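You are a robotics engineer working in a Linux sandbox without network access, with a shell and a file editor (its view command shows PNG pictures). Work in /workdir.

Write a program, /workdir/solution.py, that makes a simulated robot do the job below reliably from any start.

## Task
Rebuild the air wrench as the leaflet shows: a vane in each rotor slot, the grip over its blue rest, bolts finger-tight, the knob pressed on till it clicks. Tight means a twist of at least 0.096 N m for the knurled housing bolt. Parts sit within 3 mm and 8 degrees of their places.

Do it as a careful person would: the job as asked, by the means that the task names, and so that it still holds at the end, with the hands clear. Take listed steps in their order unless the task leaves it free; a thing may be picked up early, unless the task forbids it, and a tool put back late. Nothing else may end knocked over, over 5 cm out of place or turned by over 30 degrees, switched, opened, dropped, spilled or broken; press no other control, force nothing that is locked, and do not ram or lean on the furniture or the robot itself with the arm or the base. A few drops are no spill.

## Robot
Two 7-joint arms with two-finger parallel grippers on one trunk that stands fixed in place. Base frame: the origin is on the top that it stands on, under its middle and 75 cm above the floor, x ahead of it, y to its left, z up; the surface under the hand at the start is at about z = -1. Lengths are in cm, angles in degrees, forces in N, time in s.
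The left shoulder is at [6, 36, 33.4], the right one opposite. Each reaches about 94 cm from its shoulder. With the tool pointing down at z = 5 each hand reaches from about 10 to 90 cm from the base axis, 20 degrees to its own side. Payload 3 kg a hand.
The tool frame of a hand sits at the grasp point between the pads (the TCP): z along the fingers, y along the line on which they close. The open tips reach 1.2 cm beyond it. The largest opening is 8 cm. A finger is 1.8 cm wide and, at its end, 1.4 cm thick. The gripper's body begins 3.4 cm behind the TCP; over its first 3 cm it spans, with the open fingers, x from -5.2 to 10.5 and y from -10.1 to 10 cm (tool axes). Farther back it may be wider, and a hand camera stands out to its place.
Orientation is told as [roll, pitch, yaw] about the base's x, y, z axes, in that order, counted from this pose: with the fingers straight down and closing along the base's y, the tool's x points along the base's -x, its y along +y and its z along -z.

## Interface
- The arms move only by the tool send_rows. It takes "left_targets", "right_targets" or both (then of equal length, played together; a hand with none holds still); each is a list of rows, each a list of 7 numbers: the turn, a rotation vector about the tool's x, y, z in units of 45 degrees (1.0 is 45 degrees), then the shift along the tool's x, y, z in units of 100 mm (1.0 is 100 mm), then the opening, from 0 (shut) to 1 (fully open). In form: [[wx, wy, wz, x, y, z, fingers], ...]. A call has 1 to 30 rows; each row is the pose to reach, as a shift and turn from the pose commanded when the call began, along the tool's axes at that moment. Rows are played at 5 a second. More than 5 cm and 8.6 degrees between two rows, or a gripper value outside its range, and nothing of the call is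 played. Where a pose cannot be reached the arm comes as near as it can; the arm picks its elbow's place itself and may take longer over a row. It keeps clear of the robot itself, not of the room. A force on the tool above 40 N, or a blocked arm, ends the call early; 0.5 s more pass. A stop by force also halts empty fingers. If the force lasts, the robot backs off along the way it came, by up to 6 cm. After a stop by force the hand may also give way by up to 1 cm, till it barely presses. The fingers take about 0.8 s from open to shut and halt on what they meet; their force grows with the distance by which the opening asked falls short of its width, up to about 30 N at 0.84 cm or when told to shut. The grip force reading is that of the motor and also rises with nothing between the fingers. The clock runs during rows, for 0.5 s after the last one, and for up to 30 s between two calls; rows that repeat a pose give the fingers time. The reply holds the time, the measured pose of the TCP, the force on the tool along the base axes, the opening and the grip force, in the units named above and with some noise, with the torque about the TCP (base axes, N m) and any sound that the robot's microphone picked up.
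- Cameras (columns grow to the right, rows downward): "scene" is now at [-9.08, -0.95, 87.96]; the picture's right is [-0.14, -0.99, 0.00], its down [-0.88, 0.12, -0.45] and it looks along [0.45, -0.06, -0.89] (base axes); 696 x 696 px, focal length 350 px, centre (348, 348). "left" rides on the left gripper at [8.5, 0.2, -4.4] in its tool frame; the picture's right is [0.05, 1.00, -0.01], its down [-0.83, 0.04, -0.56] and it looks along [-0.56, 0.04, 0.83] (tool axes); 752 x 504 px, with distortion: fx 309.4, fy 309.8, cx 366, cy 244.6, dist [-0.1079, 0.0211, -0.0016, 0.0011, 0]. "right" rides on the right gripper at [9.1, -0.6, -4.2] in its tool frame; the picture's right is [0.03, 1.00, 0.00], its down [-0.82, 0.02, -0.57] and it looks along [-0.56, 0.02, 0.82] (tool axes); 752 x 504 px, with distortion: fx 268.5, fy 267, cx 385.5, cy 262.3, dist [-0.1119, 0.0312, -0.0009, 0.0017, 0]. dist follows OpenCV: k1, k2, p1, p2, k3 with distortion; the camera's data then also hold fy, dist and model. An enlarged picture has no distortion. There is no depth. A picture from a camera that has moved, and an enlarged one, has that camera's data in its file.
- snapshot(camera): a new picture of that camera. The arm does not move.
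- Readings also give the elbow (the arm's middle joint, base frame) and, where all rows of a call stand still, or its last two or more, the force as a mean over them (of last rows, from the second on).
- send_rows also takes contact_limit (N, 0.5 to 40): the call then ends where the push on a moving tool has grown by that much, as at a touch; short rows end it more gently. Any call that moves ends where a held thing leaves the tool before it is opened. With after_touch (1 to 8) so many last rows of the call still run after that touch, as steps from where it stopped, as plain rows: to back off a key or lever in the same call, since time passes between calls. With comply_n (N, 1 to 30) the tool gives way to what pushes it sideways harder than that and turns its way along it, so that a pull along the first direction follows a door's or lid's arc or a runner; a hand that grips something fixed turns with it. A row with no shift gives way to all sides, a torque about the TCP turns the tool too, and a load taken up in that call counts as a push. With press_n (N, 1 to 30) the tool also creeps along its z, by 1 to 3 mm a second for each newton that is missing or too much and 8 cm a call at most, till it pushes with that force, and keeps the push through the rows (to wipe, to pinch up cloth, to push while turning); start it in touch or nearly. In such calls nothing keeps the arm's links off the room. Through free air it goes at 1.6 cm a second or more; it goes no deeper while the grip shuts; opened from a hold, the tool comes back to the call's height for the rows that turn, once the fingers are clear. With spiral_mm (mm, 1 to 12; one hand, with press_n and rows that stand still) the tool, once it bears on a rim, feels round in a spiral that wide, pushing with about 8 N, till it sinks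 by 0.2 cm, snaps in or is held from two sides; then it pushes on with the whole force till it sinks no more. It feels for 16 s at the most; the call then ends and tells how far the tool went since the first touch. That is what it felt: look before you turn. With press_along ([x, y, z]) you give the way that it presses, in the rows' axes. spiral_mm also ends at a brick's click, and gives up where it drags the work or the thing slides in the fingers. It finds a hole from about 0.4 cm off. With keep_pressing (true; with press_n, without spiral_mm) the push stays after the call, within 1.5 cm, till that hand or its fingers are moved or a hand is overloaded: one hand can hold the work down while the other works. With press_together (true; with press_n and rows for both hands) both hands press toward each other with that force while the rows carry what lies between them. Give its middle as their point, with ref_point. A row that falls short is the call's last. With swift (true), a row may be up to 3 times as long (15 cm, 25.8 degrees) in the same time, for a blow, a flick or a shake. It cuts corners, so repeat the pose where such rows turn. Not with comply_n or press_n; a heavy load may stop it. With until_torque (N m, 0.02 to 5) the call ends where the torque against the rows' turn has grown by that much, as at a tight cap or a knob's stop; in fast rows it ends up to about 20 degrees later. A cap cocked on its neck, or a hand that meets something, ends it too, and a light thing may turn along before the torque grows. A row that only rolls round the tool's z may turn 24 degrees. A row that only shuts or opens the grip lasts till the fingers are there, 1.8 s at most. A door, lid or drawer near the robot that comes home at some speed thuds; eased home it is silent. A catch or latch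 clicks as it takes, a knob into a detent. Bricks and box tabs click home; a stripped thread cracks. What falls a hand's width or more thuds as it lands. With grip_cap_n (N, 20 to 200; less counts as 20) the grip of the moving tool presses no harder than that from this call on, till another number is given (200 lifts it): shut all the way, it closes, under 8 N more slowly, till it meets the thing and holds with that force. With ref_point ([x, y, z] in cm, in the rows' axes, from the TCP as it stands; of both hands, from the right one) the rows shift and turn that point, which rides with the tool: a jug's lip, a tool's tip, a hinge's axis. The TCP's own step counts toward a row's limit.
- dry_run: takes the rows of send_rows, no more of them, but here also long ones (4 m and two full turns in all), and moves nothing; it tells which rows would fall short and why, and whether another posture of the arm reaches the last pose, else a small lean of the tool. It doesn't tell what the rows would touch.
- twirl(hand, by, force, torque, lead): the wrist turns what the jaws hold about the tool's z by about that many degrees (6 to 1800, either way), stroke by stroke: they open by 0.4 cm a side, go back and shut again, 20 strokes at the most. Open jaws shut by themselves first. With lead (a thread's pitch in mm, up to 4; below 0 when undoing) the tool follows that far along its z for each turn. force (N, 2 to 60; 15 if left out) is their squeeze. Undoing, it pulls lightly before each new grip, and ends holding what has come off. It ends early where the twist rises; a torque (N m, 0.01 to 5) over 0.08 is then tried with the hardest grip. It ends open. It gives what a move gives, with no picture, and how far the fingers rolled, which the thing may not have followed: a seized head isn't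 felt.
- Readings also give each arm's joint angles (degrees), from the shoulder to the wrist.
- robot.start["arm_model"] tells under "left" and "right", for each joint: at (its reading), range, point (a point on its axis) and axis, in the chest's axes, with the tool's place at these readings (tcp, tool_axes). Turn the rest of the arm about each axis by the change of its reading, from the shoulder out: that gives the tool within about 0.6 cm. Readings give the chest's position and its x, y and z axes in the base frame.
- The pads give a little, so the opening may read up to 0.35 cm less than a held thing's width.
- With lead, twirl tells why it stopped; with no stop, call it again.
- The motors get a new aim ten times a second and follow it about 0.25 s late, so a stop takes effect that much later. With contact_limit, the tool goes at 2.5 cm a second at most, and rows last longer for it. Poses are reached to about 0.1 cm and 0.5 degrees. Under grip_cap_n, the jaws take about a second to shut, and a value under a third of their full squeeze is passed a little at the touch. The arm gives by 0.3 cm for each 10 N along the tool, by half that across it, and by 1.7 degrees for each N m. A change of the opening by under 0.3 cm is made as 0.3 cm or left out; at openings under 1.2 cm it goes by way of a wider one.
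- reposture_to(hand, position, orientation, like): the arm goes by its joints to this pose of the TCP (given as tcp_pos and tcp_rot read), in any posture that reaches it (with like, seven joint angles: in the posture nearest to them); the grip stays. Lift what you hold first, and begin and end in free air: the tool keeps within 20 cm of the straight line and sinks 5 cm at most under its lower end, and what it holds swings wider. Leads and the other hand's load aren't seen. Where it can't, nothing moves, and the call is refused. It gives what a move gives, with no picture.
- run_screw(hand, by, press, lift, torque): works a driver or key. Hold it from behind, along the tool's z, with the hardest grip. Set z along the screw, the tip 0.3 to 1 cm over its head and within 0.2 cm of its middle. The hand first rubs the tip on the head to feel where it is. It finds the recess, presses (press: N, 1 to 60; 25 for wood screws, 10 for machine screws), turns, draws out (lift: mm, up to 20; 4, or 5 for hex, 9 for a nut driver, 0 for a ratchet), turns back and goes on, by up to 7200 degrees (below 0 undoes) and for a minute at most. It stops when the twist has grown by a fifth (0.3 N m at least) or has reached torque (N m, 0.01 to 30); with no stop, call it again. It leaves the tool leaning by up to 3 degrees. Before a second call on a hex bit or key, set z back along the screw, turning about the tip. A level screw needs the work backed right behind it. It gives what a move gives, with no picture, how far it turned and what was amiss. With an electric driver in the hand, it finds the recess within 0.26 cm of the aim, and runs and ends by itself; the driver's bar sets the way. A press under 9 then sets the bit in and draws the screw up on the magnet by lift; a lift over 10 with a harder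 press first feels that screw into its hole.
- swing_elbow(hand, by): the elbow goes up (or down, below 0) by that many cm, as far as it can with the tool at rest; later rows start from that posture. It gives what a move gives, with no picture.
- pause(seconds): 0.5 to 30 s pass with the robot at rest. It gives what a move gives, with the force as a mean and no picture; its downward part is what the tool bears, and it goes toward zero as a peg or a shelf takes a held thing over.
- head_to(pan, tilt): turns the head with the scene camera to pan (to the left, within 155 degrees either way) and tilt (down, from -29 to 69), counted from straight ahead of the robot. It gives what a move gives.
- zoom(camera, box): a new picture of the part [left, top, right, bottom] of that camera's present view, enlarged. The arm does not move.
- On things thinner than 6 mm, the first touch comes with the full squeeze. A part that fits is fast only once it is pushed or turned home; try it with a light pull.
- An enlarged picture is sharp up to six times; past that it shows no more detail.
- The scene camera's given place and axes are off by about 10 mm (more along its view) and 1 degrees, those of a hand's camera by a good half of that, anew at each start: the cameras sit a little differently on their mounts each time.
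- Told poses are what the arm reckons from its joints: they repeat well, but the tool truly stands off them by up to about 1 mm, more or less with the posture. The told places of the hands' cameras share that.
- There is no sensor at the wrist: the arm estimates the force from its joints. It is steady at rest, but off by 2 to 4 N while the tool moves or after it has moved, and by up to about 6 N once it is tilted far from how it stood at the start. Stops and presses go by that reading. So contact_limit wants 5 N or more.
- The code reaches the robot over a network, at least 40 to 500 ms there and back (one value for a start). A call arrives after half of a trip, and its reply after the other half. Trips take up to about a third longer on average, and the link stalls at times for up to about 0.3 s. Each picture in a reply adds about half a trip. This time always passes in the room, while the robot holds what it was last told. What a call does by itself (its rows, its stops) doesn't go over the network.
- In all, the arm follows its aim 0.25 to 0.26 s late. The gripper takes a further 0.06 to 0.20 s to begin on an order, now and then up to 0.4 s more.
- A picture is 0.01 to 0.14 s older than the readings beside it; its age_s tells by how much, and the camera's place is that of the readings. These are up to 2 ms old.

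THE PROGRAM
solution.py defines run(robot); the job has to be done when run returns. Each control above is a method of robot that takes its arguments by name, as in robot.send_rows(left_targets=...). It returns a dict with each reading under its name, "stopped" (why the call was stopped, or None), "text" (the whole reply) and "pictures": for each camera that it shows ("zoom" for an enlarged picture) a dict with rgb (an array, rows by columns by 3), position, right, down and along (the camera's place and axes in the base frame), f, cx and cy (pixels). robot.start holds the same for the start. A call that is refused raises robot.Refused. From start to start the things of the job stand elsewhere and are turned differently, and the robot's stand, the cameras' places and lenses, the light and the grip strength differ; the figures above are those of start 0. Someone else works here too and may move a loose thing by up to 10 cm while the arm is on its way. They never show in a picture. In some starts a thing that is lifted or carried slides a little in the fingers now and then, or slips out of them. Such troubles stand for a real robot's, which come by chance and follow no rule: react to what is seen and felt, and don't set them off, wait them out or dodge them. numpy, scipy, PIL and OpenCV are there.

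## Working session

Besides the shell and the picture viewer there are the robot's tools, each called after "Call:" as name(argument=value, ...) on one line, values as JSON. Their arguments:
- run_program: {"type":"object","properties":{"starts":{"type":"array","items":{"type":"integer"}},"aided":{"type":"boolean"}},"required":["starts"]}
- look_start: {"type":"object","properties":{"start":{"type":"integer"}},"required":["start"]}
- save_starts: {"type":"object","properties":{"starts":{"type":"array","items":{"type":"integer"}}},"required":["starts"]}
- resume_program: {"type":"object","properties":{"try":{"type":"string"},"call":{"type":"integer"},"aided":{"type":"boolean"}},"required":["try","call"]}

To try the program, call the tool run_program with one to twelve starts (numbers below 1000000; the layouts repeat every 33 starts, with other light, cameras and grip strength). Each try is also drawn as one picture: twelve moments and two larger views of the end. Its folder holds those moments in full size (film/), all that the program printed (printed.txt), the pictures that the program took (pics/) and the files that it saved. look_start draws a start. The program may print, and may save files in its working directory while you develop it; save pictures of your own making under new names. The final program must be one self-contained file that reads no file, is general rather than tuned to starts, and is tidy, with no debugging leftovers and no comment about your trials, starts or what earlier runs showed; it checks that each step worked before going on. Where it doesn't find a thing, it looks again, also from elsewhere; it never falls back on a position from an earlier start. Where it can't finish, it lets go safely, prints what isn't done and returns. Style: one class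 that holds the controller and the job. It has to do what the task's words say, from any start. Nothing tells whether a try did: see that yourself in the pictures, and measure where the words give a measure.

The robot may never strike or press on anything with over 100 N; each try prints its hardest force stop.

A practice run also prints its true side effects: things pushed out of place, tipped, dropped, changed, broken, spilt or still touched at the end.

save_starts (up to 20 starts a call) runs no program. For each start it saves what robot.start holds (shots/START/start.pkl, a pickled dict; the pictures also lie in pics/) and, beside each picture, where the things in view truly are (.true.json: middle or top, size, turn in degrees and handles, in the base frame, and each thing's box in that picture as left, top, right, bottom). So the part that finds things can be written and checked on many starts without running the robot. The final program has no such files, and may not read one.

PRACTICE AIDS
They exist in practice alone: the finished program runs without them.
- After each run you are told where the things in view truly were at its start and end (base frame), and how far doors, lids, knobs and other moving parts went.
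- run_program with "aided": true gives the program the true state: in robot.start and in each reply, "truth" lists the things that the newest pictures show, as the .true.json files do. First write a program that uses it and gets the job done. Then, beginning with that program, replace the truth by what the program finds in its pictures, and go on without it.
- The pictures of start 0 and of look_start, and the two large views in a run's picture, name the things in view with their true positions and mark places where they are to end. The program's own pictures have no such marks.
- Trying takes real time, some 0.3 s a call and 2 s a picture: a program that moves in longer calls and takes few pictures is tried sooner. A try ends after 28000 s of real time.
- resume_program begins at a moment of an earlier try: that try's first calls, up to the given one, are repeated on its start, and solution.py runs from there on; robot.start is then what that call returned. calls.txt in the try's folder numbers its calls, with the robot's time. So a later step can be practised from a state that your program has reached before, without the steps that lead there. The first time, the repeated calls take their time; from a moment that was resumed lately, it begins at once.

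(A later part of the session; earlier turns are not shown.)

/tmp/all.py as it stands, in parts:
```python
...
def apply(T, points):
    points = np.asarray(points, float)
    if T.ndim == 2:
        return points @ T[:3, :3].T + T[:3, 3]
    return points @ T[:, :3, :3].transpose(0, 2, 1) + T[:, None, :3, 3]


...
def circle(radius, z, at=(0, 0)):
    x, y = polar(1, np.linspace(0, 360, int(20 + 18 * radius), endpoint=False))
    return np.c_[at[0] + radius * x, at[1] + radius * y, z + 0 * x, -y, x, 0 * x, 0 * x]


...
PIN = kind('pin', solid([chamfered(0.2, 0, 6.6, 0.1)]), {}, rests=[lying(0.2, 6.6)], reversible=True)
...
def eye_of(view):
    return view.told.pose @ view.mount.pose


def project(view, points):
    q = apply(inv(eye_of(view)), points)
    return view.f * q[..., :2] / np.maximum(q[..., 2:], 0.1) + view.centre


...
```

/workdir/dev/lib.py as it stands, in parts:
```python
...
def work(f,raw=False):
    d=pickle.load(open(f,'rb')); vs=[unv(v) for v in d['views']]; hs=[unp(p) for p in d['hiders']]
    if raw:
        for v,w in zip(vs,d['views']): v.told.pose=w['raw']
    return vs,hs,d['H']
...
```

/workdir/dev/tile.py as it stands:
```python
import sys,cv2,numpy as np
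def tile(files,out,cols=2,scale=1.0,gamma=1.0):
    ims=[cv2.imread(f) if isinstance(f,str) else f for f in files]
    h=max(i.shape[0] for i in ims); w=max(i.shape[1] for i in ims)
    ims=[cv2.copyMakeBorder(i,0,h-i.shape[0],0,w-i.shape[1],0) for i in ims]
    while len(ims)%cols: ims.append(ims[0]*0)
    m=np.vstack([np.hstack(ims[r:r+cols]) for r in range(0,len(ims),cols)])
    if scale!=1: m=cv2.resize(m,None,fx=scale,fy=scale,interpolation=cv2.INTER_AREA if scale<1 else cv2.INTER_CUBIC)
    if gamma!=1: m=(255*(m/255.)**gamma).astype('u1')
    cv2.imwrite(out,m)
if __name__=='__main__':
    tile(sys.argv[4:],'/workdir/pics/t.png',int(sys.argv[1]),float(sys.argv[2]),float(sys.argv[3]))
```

```bash
cd /workdir/dev; cp -r ../src ../src_049; cat ../src/b_parts.py | sed -n '60,302p'; grep -n "head\|first_view\|overview" hooks.py
```

```text
BEARING = kind('bearing', solid([chamfered(1.4, 0, 0.8, 0.083)], [chamfered(0.6, 0, 0.8, -0.083)],
                                paint=[circle(0.87, 0.81), circle(1.136, 0.81)]),
               dict(red=ring(1, 0.8), not_red=ring(0.3, 0.8)), reversible=True)
FRONT = kind('front plate', solid([drum(2.8, 0, 0.8)], [drum(0.636, 0, 0.8), drum(0.22, 0, 0.8, PIN_AT)]),
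             dict(yellow=ring(1.8, 0.8)), period=360, reversible=True)
ROTOR = kind('rotor', solid([prism(SLOTTED, 2.15, 6.45, spacing=0.25), chamfered(0.585, 0, 8.05, 0.18)]),
             dict(steel=ring(1.5, 6.45)), period=60, rests=[lying(2, 8.05) @ pose(yaw=a) for a in (0, 30)])
CYLINDER = kind('cylinder', solid([drum(2.8, 0, 4.4)], [drum(2.27, 0, 4.4, (-0.22, 0)), drum(0.224, 0, 4.4, PIN_AT)]),
                dict(dark=ring(1.5, 4.4)), period=360, rests=[lying(2.8, 4.4)], reversible=True)
VANE = kind('vane', solid([prism(BLADE, -0.125, 0.125, pose(roll=90), spacing=0.16)]),
            dict(orange=[(x, 0, z) for x in (-0.25, 0, 0.25) for z in (3.6, 4, 4.25)]), period=180,
            rests=[pose(0, 2.15, 0.125, roll=90)], reversible=True)
REAR = kind('rear plate', solid(
    [drum(2.8, 0, 0.8), drum(1.85, 0.8, 1.6)],
    [lathe((1.42, 0.8), (1.42, 1.5), (1.52, 1.6)), drum(0.636, 0, 0.8), drum(0.221, 0, 0.8, PIN_AT)]),
    dict(steel=ring(2.3, 0.8)), period=360, rests=[pose(z=1.6, roll=180)], brinks=[pose(z=2.73, pitch=77)])
HOUSING = kind('housing', solid(
    [prism(LOBES, 0, 6.6)], [drum(2.83, 0, 6.6), *(drum(0.275, 0, 6.6, at) for at in BOLTS_AT)],
    rough=[box(-6.3, -3.3, -1.5, 1.5, 1, 5.8), box(-14, -6.3, -1.6, 1.6, 1.9, 5.4), box(-16.6, -14, -0.7, 0.7, 2.9, 4.3)]),
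    dict(teal=[*ring(3.1, 6.6)[::5], *lattice((-4.4, -5, -5.6), (-0.8, 0, 0.8), 5)], dark=GRIP_CORE, black=GRIP_CORE), period=360)
HOUSING.rests = [pose(z=0.3, pitch=-5), *(pose(z=4.05, pitch=-10, roll=roll) for roll in (90, -90))]
COVER = kind('cover', solid(
    [prism(LOBES, 0, 0.6), lathe((1.3, 0.6), (1.3, 1.5), (1.2, 1.6)), lathe((0.4, 1.6), (0.4, 2.45), (0.285, 2.6))],
    [drum(0.289, 0, 0.6, at) for at in BOLTS_AT]), dict(dark=ring(2.6, 0.6)), period=120, brinks=[pose(z=3.2, pitch=-70)])
BOLT = kind('bolt', solid([chamfered(0.24, 0, 8.1, 0.1), lathe((0.67, 8), (0.67, 9.69), (0.56, 9.8))]), {},
            rests=[pose(-4.9, 0, 0.24, pitch=87)], roughness=0.15)
KNOB = kind('knob', solid([lathe((1.173, 0), (1.173, 1.43), (1.03, 1.6))], [drum(0.42, 0, 1)]),
            dict(red=[*ring(0.7, 1.6), *ring(0.2, 1.6)]), rests=[lying(1.2, 1.6), pose(z=1.6, roll=180)], roughness=0.2)
THIN = PIN, BOLT, VANE
KEYED = FRONT, REAR, CYLINDER, ROTOR

BASE_PLATES = kind('base plates', solid(
    rough=[box(-4, 15.9, y, y + 20, -1, 0.1) for y in (-46, 26)],
    paint=[line((15.9, 26 * side, 0), (x, y * side, 0)) for side in (-1, 1) for x, y in ((0, 26), (15.9, 40))]), {})


# ---------------------------------------------------------------- the hands and their grips
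# A hand's frame has z up the wrist, the fingers closing along y and the camera on the side of -x.

TOOL_AXES = np.array([-1, 1, -1])
FINGER = kind('finger', solid(rough=[prism([(0, -1.2), (1.45, -1.2), (1.6, 0.6), (2.7, 2.6), (2.7, 3.4), (0, 3.4)],
                                           -0.92, 0.92, pose(yaw=90, roll=90))]), {})
PALM = kind('palm', solid(rough=[box(-1.9, 1.9, -10.2, 10.2, 3.4, 10.7)]), {})


def thinned(points, grain):
    """One point for each cell of that size: the lowest."""
    points = points[np.argsort(points[:, 2])]
    return points[np.unique((points / grain).round(), axis=0, return_index=True)[1]]


FINGER_POINTS = np.array([(x, y, z) for x in np.linspace(-0.9, 0.9, 7) for z in np.arange(-1.2, 3.4, 0.4)
                          for y in np.linspace(0, np.interp(z, (-1.2, 0.6, 2.6), (1.45, 1.6, 2.7)), 6)])
PALM_POINTS = np.vstack([
    lattice(np.linspace(-1.85, 1.85, 7), np.linspace(-10.2, 10.2, 35), 3.5),
    [(side * (1.85 + (z - 3.5) * (0.23 - 0.011 * abs(y))), y, z) for side in (-1, 1) for y in np.linspace(-10.2, 10.2, 27) for z in range(4, 11)],
    lattice(np.linspace(3, 5.25, 4), np.linspace(-1.7, 1.7, 7), (4.4, 5.6, 6.8, 8.1)),
    apply(pose(-9.35, 0, 6.55, pitch=-34), lattice(*[np.linspace(-1.4, 1.4, 5)] * 3)), line((-8.3, 0, 6.8), (-3, 0, 8.8))[:, :3],
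    lattice(np.linspace(-3.8, 3.8, 7), range(-9, -3), 11),
    *(circle(min(z / 2.4, 5.8), z)[::4, :3] for z in range(11, 34, 3))])
ARM_POINTS = np.vstack([*(apply(pose(y=y, roll=90), ring(5.3, 0)[::5]) for y in range(-5, 14, 3)),
                        *(apply(pose(x, 1, pitch=90), ring(6.5, 0)[::5]) for x in range(8, 27, 4))])
SLIDES = sorted(lattice((0, -0.6, 0.6), (0, -0.6, 0.6, -1.2, 1.2, -1.8), np.arange(-45, 46, 9)),
                key=lambda slide: norm(slide / (0.7, 0.9, 14)))


def finger_points(*gaps):
    one = np.vstack([FINGER_POINTS + (0, gap / 2, 0) for gap in gaps])
    return np.vstack([one, one * (1, -1, 1)])


def grip(at, width, bite, yaws=None, cost=0.0, skew=0):
    """A pinch about a point of the part, or a height on its axis. That point lies `bite` above the fingertips."""
    return Record(at=at if np.ndim(at) else (0, 0, at), width=width, bite=bite, yaws=yaws, cost=cost, skew=skew,
                  opening=np.clip(width + 0.9 + abs(skew) / 21, 1.4, 8))


def askew(heights, width, bite, yaws=None):
    """Pinches of a thin lying part, also aslant: it swings into line as the fingers close, if they stand upright."""
    return [grip(at, width, bite, yaws, number / 4 + abs(skew) / 20, skew)
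            for number, at in enumerate(heights) for skew in (0, -16, 16, -33, 33, -50, 50)]


def handling(kind, drop, rim, *grips, fallen):
    """drop: from how high over its seat the part may be let go. rim: how far off its axis it may be pressed."""
    kind.drop, kind.rim, kind.grips, kind.fallen_grips = drop, rim, grips, fallen


ENDS, FACES, EDGES = 'ends', (0, 180), (90, 270)
handling(PIN, 0.3, 0, grip(4.6, 0.4, 1.0), grip(5.95, 0.4, 0.75, cost=1),
         fallen=[*askew((5.6, 4.5, 3.3), 0.4, 0.2), grip(3.3, 6.6, 0.2, ENDS, 3)])
handling(BEARING, 0.62, 0, grip(0.66, 2.8, 0.13), fallen=[grip(0.4, 2.8, 0.3), grip(0.4, 0.8, 0.3, ENDS)])
handling(FRONT, 0.7, 1.4, grip(0.55, 5.6, 0.25), fallen=[grip(0.4, 5.6, 0.5), grip(0.4, 0.8, -1, ENDS)])
handling(ROTOR, 0.3, 0, grip(5.6, 4, 0.8), grip(7.5, 1.17, 0.7, cost=0.5),
         fallen=[grip(5.6, 4, 1.1), grip(4.3, 4, 1.1, cost=0.5), grip(7.4, 1.17, 0.9, cost=0.5), grip(1, 1.17, 0.8, cost=1),
                 grip(4.3, 4, 0.5, cost=2)])
handling(CYLINDER, 0.3, 2.6, grip(3.6, 5.6, 0.8), fallen=[grip(3.2, 5.6, 1), grip(2.2, 4.4, 0, ENDS)])
handling(VANE, 3.1, 0.4, *(grip((x, 0, 3.85), 0.25, 0.45, FACES) for x in (-0.4, 0.4)),
         fallen=[grip(3.9, 1, 0.125, EDGES), *askew((3.2, 2.15), 1, 0.125, (*EDGES, 84, 96, 264, 276)),
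                 grip(2.15, 4.3, 0.125, ENDS, 1), grip(3.8, 0.25, 0.45, FACES), grip(2.15, 0.25, 0.3, FACES)])
handling(REAR, 0.3, 1.6, grip(1.27, 3.7, 0.33), grip(0.52, 5.6, 0.28, cost=0.3), fallen=[grip(0.4, 5.6, 0.7), grip(1.2, 3.7, 0.4)])
handling(HOUSING, 1.3, 3.2, grip((-4.9, 0, 4.4), 3, 0.9, (180,)), grip((-4.9, 0, 4.4), 3, 0.9, (0,), cost=5),
         grip((-3.05, 0, 6.3), 0.72, 0.33, EDGES, cost=3), grip((-3.05, 0, 6.43), 0.72, 0.33, EDGES, cost=7),
         fallen=[grip((-4.9, 0, 3.4), 3, 0.9, FACES), grip((-5.3, 0, 3.4), 4.8, 0.8, ENDS), grip((-3.05, 0, 0.3), 0.72, 0.5, EDGES, 3)])
handling(COVER, 0.1, 0, grip(1.25, 2.6, 0.38), grip(2.2, 0.8, 0.35, cost=1.5),
         fallen=[grip(1.3, 2.6, 0.4), grip(2.2, 0.8, 0.5, cost=1),
                 *(grip((*polar(0.42, a), 0.3), 7.6, 0.5, (a + 90, a + 270), 3) for a in (0, 120, 240))])
handling(BOLT, 0.5, 0, grip(9, 1.38, 0.7),
         fallen=[grip(8.9, 1.38, 0.6), *askew((6.5, 4, 1.5), 0.48, 0.25)])
handling(KNOB, 0.7, 0, grip(1, 2.35, 0.6), fallen=[grip(0.8, 2.35, 0.7), grip(0.8, 1.6, 0.6, ENDS, 1)])


def has_fallen(part):
    return lean_of(part.pose) > 20


def either_way_up(part):
    """The poses that a part may be said to have: both ends of some parts are alike."""
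    poses = [part.pose, part.pose @ pose(z=part.kind.height, roll=180)]
    return [T for T in poses if lean_of(T) < 110] if part.kind.reversible else poses[:1]


def holds(part, finely=False):
    """Ways in which a hand fits on the part from above: for each grip, poses of the hand in the part's frame."""
    up = part.pose[2, :3]
    all_tilts = range(-60, 61, 5) if finely or has_fallen(part) else (0, 10, -10, 20, -20, 30, -30, 45, -45, 55, -55)
    for g, fallen in [(g, False) for g in part.kind.grips] + [(g, True) for g in part.kind.fallen_grips if has_fallen(part)]:
        tilts = (0,) if g.skew else all_tilts
        shifts = [pose(*shift) for shift in lattice((0, -0.3, 0.3), 0, (0, 0.3)[:1 + (g.bite > 0.55)])][:None if finely else 1]
        if g.yaws is ENDS:
            turned = [pose(*g.at, roll=roll) for roll in (-90, 90)]
        else:
            level = has_fallen(part) * np.degrees(np.arctan2(up[1], up[0]))
            turned = [pose(*g.at, yaw) for yaw in g.yaws or level + np.arange(0, 360, 5 if finely else 10)]
        if fallen:
            turned = [T @ pose(pitch=np.degrees(np.arctan2(up @ T[:3, 0], up @ T[:3, 2]))) @ pose(yaw=g.skew) for T in turned]
            tilted = [pose(z=-g.bite, pitch=tilt) @ shift @ pose(-np.clip(tilt / 20, -0.9, 0.9), 0, 1.2)
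                      for tilt in tilts for shift in ([np.eye(4)] if tilt else [pose(x) for x in (0, -0.6, 0.6)])]
        else:
            tilted = [pose(pitch=tilt) @ shift @ pose(-0.4 * np.sign(tilt) * (g.bite < 0.42), 0, 1.2 - g.bite)
                      for tilt in tilts for shift in shifts]
            tilted += [pose(pitch=tilt) @ pose(-0.9, 0, 1.2) for tilt in (50, 55, 58, 61) if finely]
        poses = (np.array(turned)[:, None] @ tilted).reshape(-1, 4, 4)
        bulk = np.vstack([finger_points(g.opening if g.skew else g.width + 0.3), PALM_POINTS[::3] - (0, 0, 0.3)])
        yield g, np.reshape([T for T in poses[upright(part.pose @ poses)] if not part.kind.shape.has(apply(T, bulk)).any()], (-1, 4, 4))


def upright(poses):
    return (lean_of(poses) < 62) & (abs(poses[:, 2, 1]) < 0.5)


def squared(held, g):
    """How a part comes to lie in the hand as the flat pads close on it."""
    if g.yaws is ENDS:
        across = held[:3, 2]
    else:
        across = held[:3, :3] @ pose(yaw=g.yaws[0])[:3, 1] if g.yaws else unit((0, 1, 0) - held[1, 2] * held[:3, 2])
    pinch = apply(held, g.at)
    return twist(pinch * (1, 0, 1), np.degrees(np.cross(across, (0, np.sign(across[1]), 0)))) @ pose(*-pinch) @ held


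def sag(part, g):
    """How far a lying part may swing down when it is lifted by one end."""
    reach = norm(part.kind.shape.skin - g.at, axis=1)
    return has_fallen(part) * (norm(part.kind.shape.skin.mean(0) - g.at) > 1) * min(reach.max() - 1, 8)


def standoff(grasp):
    return raised(grasp @ pose(z=4), 2)


def wrist_of(hand, H):
    """Where the flange and the wrist are from the shoulder, and how steeply the forearm rises toward the elbow."""
    up = H[..., :3, 2]
    flange = H[..., :3, 3] + 21 * up - hand.shoulder
    wrist = flange - 8.8 * unit(flange - (flange * up).sum(-1, keepdims=True) * up)
    span = norm(wrist, axis=-1)
    return flange, wrist, np.degrees(np.arccos(np.minimum((span ** 2 + 476) / (78.6 * span), 1)) - np.arcsin(wrist[..., 2] / span))


def wrist_state(hand, H):
    """How far the wrist is from the shoulder, how far it is bent back, and the yaw that the last joint has in mid-range."""
    flange, wrist, slope = wrist_of(hand, H)
    bend = slope - np.degrees(np.arcsin(0.999 * (H[..., :3, 2] * unit(flange * (1, 1, 0))).sum(-1))) - 78
    return norm(wrist, axis=-1), bend, np.degrees(np.arctan2(flange[..., 1], flange[..., 0])) - 45 * hand.side


def strain(hand, H):
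    """How awkward poses are for an arm; infinite where they are out of its reach."""
    span, bend, easy_yaw = wrist_state(hand, H)
    swing = abs(wrap(yaw_of(H) - easy_yaw))
    cost = (swing / 135) ** 4 + (span - np.clip(span, 28, 64)) ** 2 / 25 + (lean_of(H) / 28) ** 2 + np.clip(bend - 10, 0, 45) ** 2 / 300
    room = norm((H[..., :3, 3] + 24 * H[..., :3, 2] - hand.shoulder * (1, -1, 1))[..., :2], axis=-1)
    cost += np.maximum(27 - room, 0) / 3
    return np.where((span > 22.3) & (span < 70.5) & (swing < 156) & (room > 14), cost, np.inf)


# ---------------------------------------------------------------- heights over the bench

MAP_CORNER, MAP_CELL, MAP_SIZE = np.array([-20, -90]), 0.15, (720, 1200)
MARGINS = 0, 0.4, 0.9, 1.6
WALL = 99


def map_cells(points):
    cells = np.clip((points[..., :2] - MAP_CORNER) / MAP_CELL, 0, np.array(MAP_SIZE) - 1).astype(int)
    return cells[..., 0], cells[..., 1]


def stamp(heights, points):
    np.maximum.at(heights, map_cells(points), points[:, 2])


def shortfall(heights, poses, points):
    """By how much each pose has to rise before all its points are above the map."""
    P = apply(poses, points)
    return (heights[map_cells(P)] - P[..., 2]).max(-1)


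def arm_shortfall(heights, hand, poses, swell=1.3):
    """The same for the wrist and the forearm, swollen since the elbow may swing. The robot keeps them clear of itself."""
    flange, wrist, slope = wrist_of(hand, poses)
    run, rise = polar(1, slope[..., None])
    back, left = rise * (0, 0, 1) - run * unit(wrist * (1, 1, 0)), np.cross(poses[..., :3, 2], unit(flange - wrist))
    P = apply(np.stack([back, left, np.cross(back, left), hand.shoulder + wrist], -1), swell * ARM_POINTS)
    return (heights[map_cells(P)] * (P[..., 0] > 16) - P[..., 2]).max(-1)


def hidden(heights, eye, points):
    """The share of the points that the things on the map hide from the eye."""
    rays = points + unit(eye - points) * np.arange(1, 16, 0.4)[:, None, None]
    return (heights[map_cells(rays)] > rays[..., 2]).any(0).mean()


def narrowly(relief):
    """The same maps with smaller margins, for when there is no other way."""
    return relief[:1] + relief[:3]


def hand_shortfalls(relief, poses, *gaps):
    """The shortfalls of a whole hand: with no margin to the sides, a small one and a wide one."""
    return np.array([np.maximum(shortfall(relief[k], poses, finger_points(*gaps)),
                                shortfall(relief[k + 1], poses, PALM_POINTS) + 0.2 + 0.3 * k) for k in range(len(relief) - 1)])
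26:                extra = {a: b for a, b in out.items() if not a.startswith(('left_', 'right_', 'chest', 'head', 'text', 'pictures', 'clock', 'truth', 'stopped')) and 'joints allow' not in a and 'times' not in a and 'stops so' not in a}
27:                if out['stopped'] or extra or name not in ('send_rows', 'pause', 'head_to') or set(opts) - {'contact_limit', 'pan', 'tilt', 'seconds'}:
102:    if getattr(_ST, 'first', None) is None and m.first_view: _ST.first = dict(_vv(m.first_view), png=cv2.imencode('.jpg', m.first_view.rgb, [cv2.IMWRITE_JPEG_QUALITY, 80])[1])
104:                cams=[{k: ({a: (b.shape if a == 'rgb' else b) for a, b in v.items()} if k == 'lens' else v) for k, v in vars(h).items()} for h in (*m.hands, m.head)])
111:    m.clicked = False; m.parking = 20; m.at_seat = None; v = d.get('first'); m.first_view = v and make_view(cv2.imdecode(v['png'], 1), v['f'], v['centre'], v['told'], Record(pose=v['mount'])); m.lost, m.tight, m.tried_ways, m.tried_posts = [], [], [], []; m.refuted = []; m.tried_starts = []; m.tried_drags = []; m.lost = [mk(p) for p in d.get('lost', [])]
118:    m.hands, m.head = cams[:2], cams[2]; _ST.n = d['n']; m.reading = {}; m.reading = robot.pause(seconds=0.5)
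```

```bash
cd /workdir/dev; export OMP_NUM_THREADS=1; cat > t51.py <<'E'
from lib import *
R='/workdir/runs/049_start22/'
ims=[]
for n in (704,863,1054,1087,1126,1390):
    vs,hs,H=work(R+f'w{n:04d}.pkl'); pin=[h for h in hs if h.kind is PIN][0]
    col=[]
    for v in vs:
        im=(255*(v.rgb[...,::-1]/255.)**.8).astype('u1').copy()
        for z in (2,4,6.6): cv2.circle(im,tuple(int(c) for c in project(v,apply(pin.pose,(0,0,z)))),2,(255,0,255),-1)
        P=apply(pin.pose,(0,0,4.3)); c=project(v,P); r=int(3*v.f/apply(inv(eye_of(v)),P)[2])
        col.append(cv2.resize(cv2.getRectSubPix(im,(2*r,2*r),tuple(c)),(300,300),interpolation=cv2.INTER_CUBIC))
    ims.append(np.vstack(col))
cv2.imwrite('/workdir/pics/t.png',np.hstack(ims))
E
python3 t51.py
```

```text
(no output)
```

View /workdir/pics/t.png

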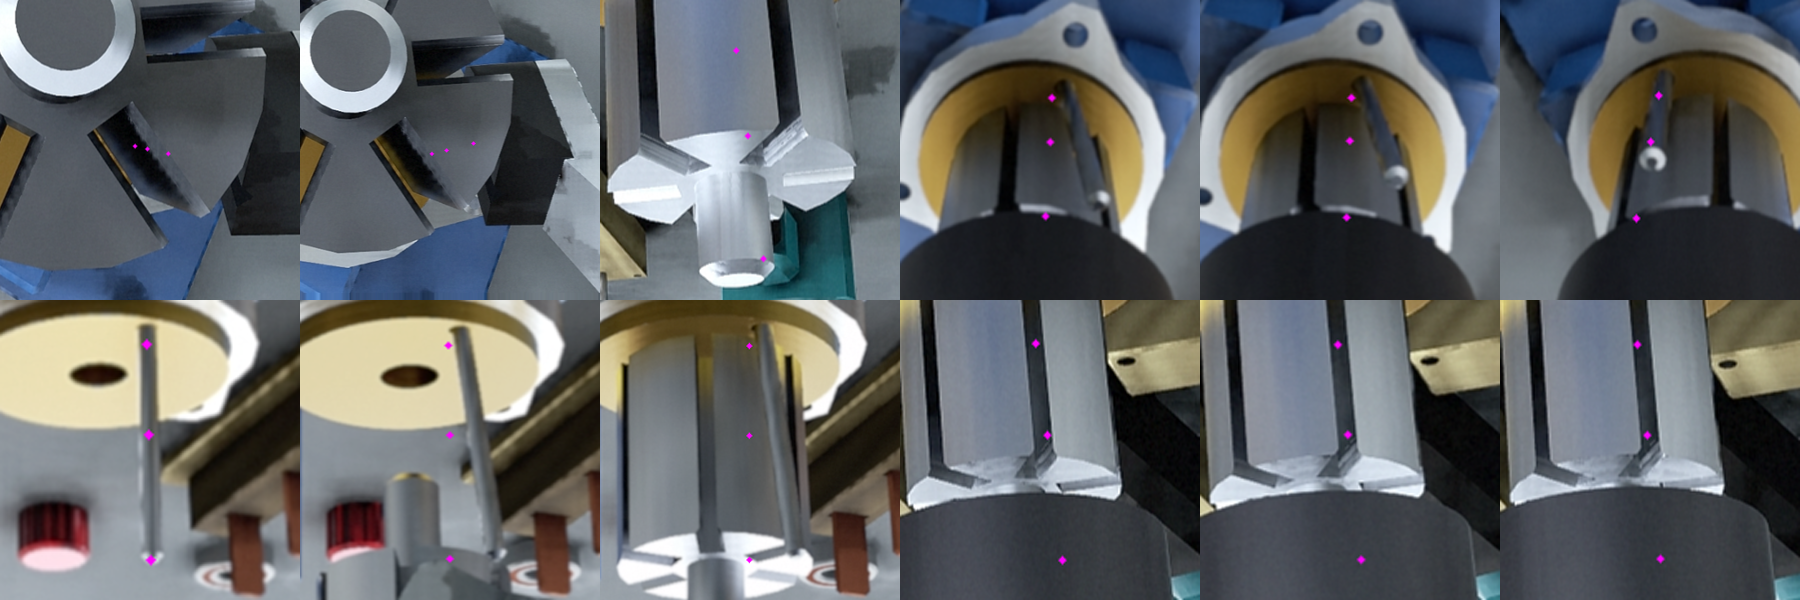

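```bash
cd /workdir/dev; sed -n '44,123p;396,412p;531,606p' ../src/e_job.py
```

```text
    def awkwardness(self, poses, relief, drop, *gaps):
        """What each pose of a hand costs, for each arm, and by how much it has to stay higher."""
        costs = np.array([np.maximum(strain(hand, poses), np.minimum(strain(hand, raised(poses, 14)), 12)) + self.trespass(hand, poses)
                          for hand in self.hands])
        costs[:, ~upright(poses)] = np.inf
        lifts = np.zeros(len(poses))
        for k in np.array_split(np.flatnonzero(np.isfinite(costs).any(0)), 8):
            tight, near, wide = np.maximum(hand_shortfalls(relief, poses[k], *gaps), 0)
            lifts[k] = tight
            costs[:, k] += (np.where(tight > drop, np.inf, 3 * tight / (drop + 0.1))
                            + 2.5 * np.minimum(3 * (near - tight), 1) + 0.8 * np.minimum(3 * (wide - tight), 1))
        for hand, cost in zip(self.hands, costs):
            k = np.isfinite(cost)
            cost[k] += np.where(arm_shortfall(relief[0], hand, poses[k], 1) > 0, np.inf, 4 * (arm_shortfall(relief[0], hand, poses[k]) > 0))
        return costs, lifts

    def options(self, part, goal, relief, finely=False):
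        """Ways to take a part from where it is to its seat or to a place on the bench, the easiest first."""
        kind, options, picks = part.kind, [], 0
        if norm(goal[:2, 3] - self.nose.pose[:2, 3]) < 5:
            drop, period = kind.drop, kind.period or 10
        else:
            drop, period = 0.2, kind.period if kind in (HOUSING, COVER, ROTOR, VANE) else 20
        spins = np.array([pose(yaw=a) for a in range(0, 360, period)])
        outward = goal[:2, 3] - self.nose.pose[:2, 3]
        for g, G in holds(part, finely):
            pick_costs = self.awkwardness(part.pose @ G, relief, 0.3 * has_fallen(part), g.opening, g.width)[0] + g.cost
            if kind in (FRONT, REAR, CYLINDER):
                pick_costs += 0.6 * (1 + G[:, 0, 0])
            usable = np.isfinite(pick_costs).any(0)
            if not usable.any():
                continue
            G, pick_costs, picks = G[usable], pick_costs[:, usable], picks + usable.sum()
            puts, index = np.unique((goal @ spins @ G[:, None]).reshape(-1, 16).round(4) + 0, axis=0, return_inverse=True)
            puts, index = puts.reshape(-1, 4, 4), index.reshape(len(G), -1)
            put_costs, lifts = self.awkwardness(puts, relief, drop, g.opening)
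            if 1 < norm(outward) < 4:
                put_costs += 0.4 * (1 + puts[:, :2, 0] @ unit(outward))
            costs = pick_costs[:, :, None] + put_costs[:, index]
            options += [Record(cost=costs[h, i, s], hand=self.hands[h], grip=g, hold=G[i], spin=spins[s], lie=part.pose,
                               pick=part.pose @ G[i], put=puts[index[i, s]], lift=lifts[index[i, s]])
                        for h, i, s in np.argwhere(np.isfinite(costs))]
        if picks < 10 and len(options) < 10 * len(spins) and not finely:
            return self.options(part, goal, narrowly(relief), finely=True)
        return sorted(options, key=lambda option: option.cost)

    def approach(self, way, relief):
        return [*self.routes(way.hand, way.hand.aim, standoff(way.pick), relief)[0], way.pick]

    def plan(self, part, path, finely=False):
        """The easiest of those ways that the arm can truly follow."""
        relief = self.relief([part])
        options = [o for T in either_way_up(part)
                   for o in self.options(make_part(part.kind, T), path[-1], narrowly(relief) if finely else relief, finely)]
        if not options:
            return None
        options.sort(key=lambda o: o.cost + 2 * sum(o.hand is way.hand and alike(o.pick, way.pick) for way in self.tried_ways))
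        entry = path[0][2, 3] - path[-1][2, 3]
        for _ in range(40):
            if not options:
                break
            way = options[0]
            hand, other = way.hand, self.other(way.hand)
            if other.post != 'parked':
                if self.trespass(hand, way.pick) > 0.2 or norm(way.pick[:2, 3] - other.shoulder[:2]) < 30:
                    self.park(other)
                else:
                    self.watch(other)
            there, put = self.approach(way, relief), raised(way.put, way.lift)
            load = Record(part=part, pose=inv(way.hold), sag=sag(part, way.grip))
            way.onward = [*self.routes(hand, way.pick, raised(put, entry + 2), relief, load)[0], put, raised(put, -1)]
            end = 'pick' if not self.in_reach(hand, there) else 'put' if not self.in_reach(hand, there + way.onward) else None
            if end is None:
                part.pose = way.lie
                return way
            options = [o for o in options if o.hand is not hand or not alike(getattr(o, end), getattr(way, end), 0.2 if finely else 0.35)]
        return None if finely else self.plan(part, path, finely=True)

    # ------------------------------------------------------------ handling

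    def square_up(self):
        """Pinches the cylinder and the rear plate into line, so that the housing can pass over them."""
        cylinder, rear = (next(p for p in self.placed if p.kind is kind) for kind in (CYLINDER, REAR))
        for _ in range(3):
            if norm((apply(cylinder.pose, (0, 0, 4.4)) - rear.pose[:3, 3])[:2]) < 0.06:
                return
            pinches = [(hand, self.nose.pose @ pose(z=5.1, yaw=yaw)) for hand in self.hands for yaw in (0, 180)]
            hand, H = min(pinches, key=lambda pinch: strain(*pinch) + (pinch[0].post is not None))
            self.watch(self.other(hand))
            if self.travel(hand, raised(H, 5), gap=7.2) and self.move(hand, H, pace=0.5, contact_limit=TOUCH):
                self.steady(hand, H, H[:3, 3])
                self.move(hand, hand.aim, gap=0)
            self.move(hand, hand.aim, gap=7.2)
            self.move(hand, raised(hand.aim, 7), pace=1)
            views, hiders, _ = self.look_at_work(hand, rear)
            fit(views, [cylinder], [loose(cylinder, (0.3, 0.3, 0), 0)], 0.4, hiders)

    def make_room(self):
        """Moves away the parts that would be hard to get at once the wrench has grown."""
        stack, wrench = make_part(CYLINDER, raised(self.nose.pose, 2.2)), make_part(HOUSING, raised(self.nose.pose, 1))
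        left = sorted(self.spare, key=lambda p: norm(middle(p) - middle(stack)))
        gone = []
        for number, kind in list(enumerate(ORDER))[len(self.placed):]:
            for part in [p for p in left if p.kind is kind and all(p is not g for g in gone)][:1]:
                gone.append(part)
                if number > len(self.placed) and kind not in THIN and norm(middle(part) - middle(stack)) < 30:
                    relief = self.relief(gone, [wrench if kind in (COVER, KNOB) else stack])
                    if self.ease(part, relief) > 6:
                        self.set_aside(part)

    def fetch(self, kind):
        """Takes up a part of this kind, if need be after moving it or its neighbours."""
        self.look_for([kind], all_over=True)
        path = self.way_in(kind)
        for _ in range(4):
            parts = sorted((p for p in self.spare if p.kind is kind), key=lambda p: norm(middle(p) - path[0][:3, 3]))
            for part in parts[:1] if self.on_the_wrench(parts[0]) else parts:
                if has_fallen(part) and len(self.tried_ways) > 3:
                    self.tried_ways = []
                    self.drag_out(part)
                way = self.pick_up(part, path)
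                if way:
                    return way
            near = sorted((p for p in self.spare if p.buried < self.bench), key=lambda p: norm(middle(p) - middle(parts[0])))
            near = [p for p in near if norm(middle(p) - middle(parts[0])) < 20]
            helpful = [p for p in near if self.can_be_taken(parts[0], [p])] or near * self.can_be_taken(parts[0], near)
            if not any(self.set_aside(p) for p in helpful):
                self.drag_out(parts[0])
                if not any(self.set_aside(p) for p in near):
                    break
        self.refuted.append(parts[0])
        self.lose(parts[0], 'cannot be taken')

    # ------------------------------------------------------------ the job

    def drive_home(self, hand, part):
        """Presses a part at its seat as far as it needs it. Tells whether it sits."""
        kind = part.kind
        press_fit = kind in (PIN, KNOB) or not self.placed
        for force in (26, 32, 36) if press_fit else (0, 14, 24, 32):
            if force:
                self.press(hand, part, self.way_in(kind)[-1], force)
            if self.measure_seated(hand, part, self.way_in(kind)[-1]) and (self.clicked or kind is not KNOB):
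                self.spare = [p for p in self.spare if p is not part]
                self.placed.append(part)
                return True
        return False

    def second_look(self, part):
        """Looks again, from another side, at a part that was last known at its seat. Tells whether it sits."""
        seat = self.way_in(part.kind)[-1]
        hand = min(self.hands, key=lambda hand: norm(hand.shoulder - seat[:3, 3]))
        self.watch(self.other(hand))
        yaws = wrist_state(hand, seat)[2] + self.parking + np.array([0, -40, 40, -80])
        self.go_to_first(hand, [self.viewpoint(hand, apply(seat, (0, 0, part.kind.height)), yaw, 56, 17) for yaw in yaws])
        self.measure_seated(hand, part, seat)
        if part.kind in self.missing():
            self.spare.append(part)
        return lean_of(part.pose) < 12 and self.drive_home(hand, part)

    def install(self, kind):
        part, self.at_seat = self.at_seat, None
        if part and self.second_look(part):
            return
        if kind is HOUSING:
            self.square_up()
        way = self.fetch(kind)
        hand, part, self.clicked = way.hand, way.hand.load.part, False
        self.insert(way)
        if not self.drive_home(hand, part):
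            raise LookupError(f'the {kind.name} does not sit right')
        self.at_seat = None
```

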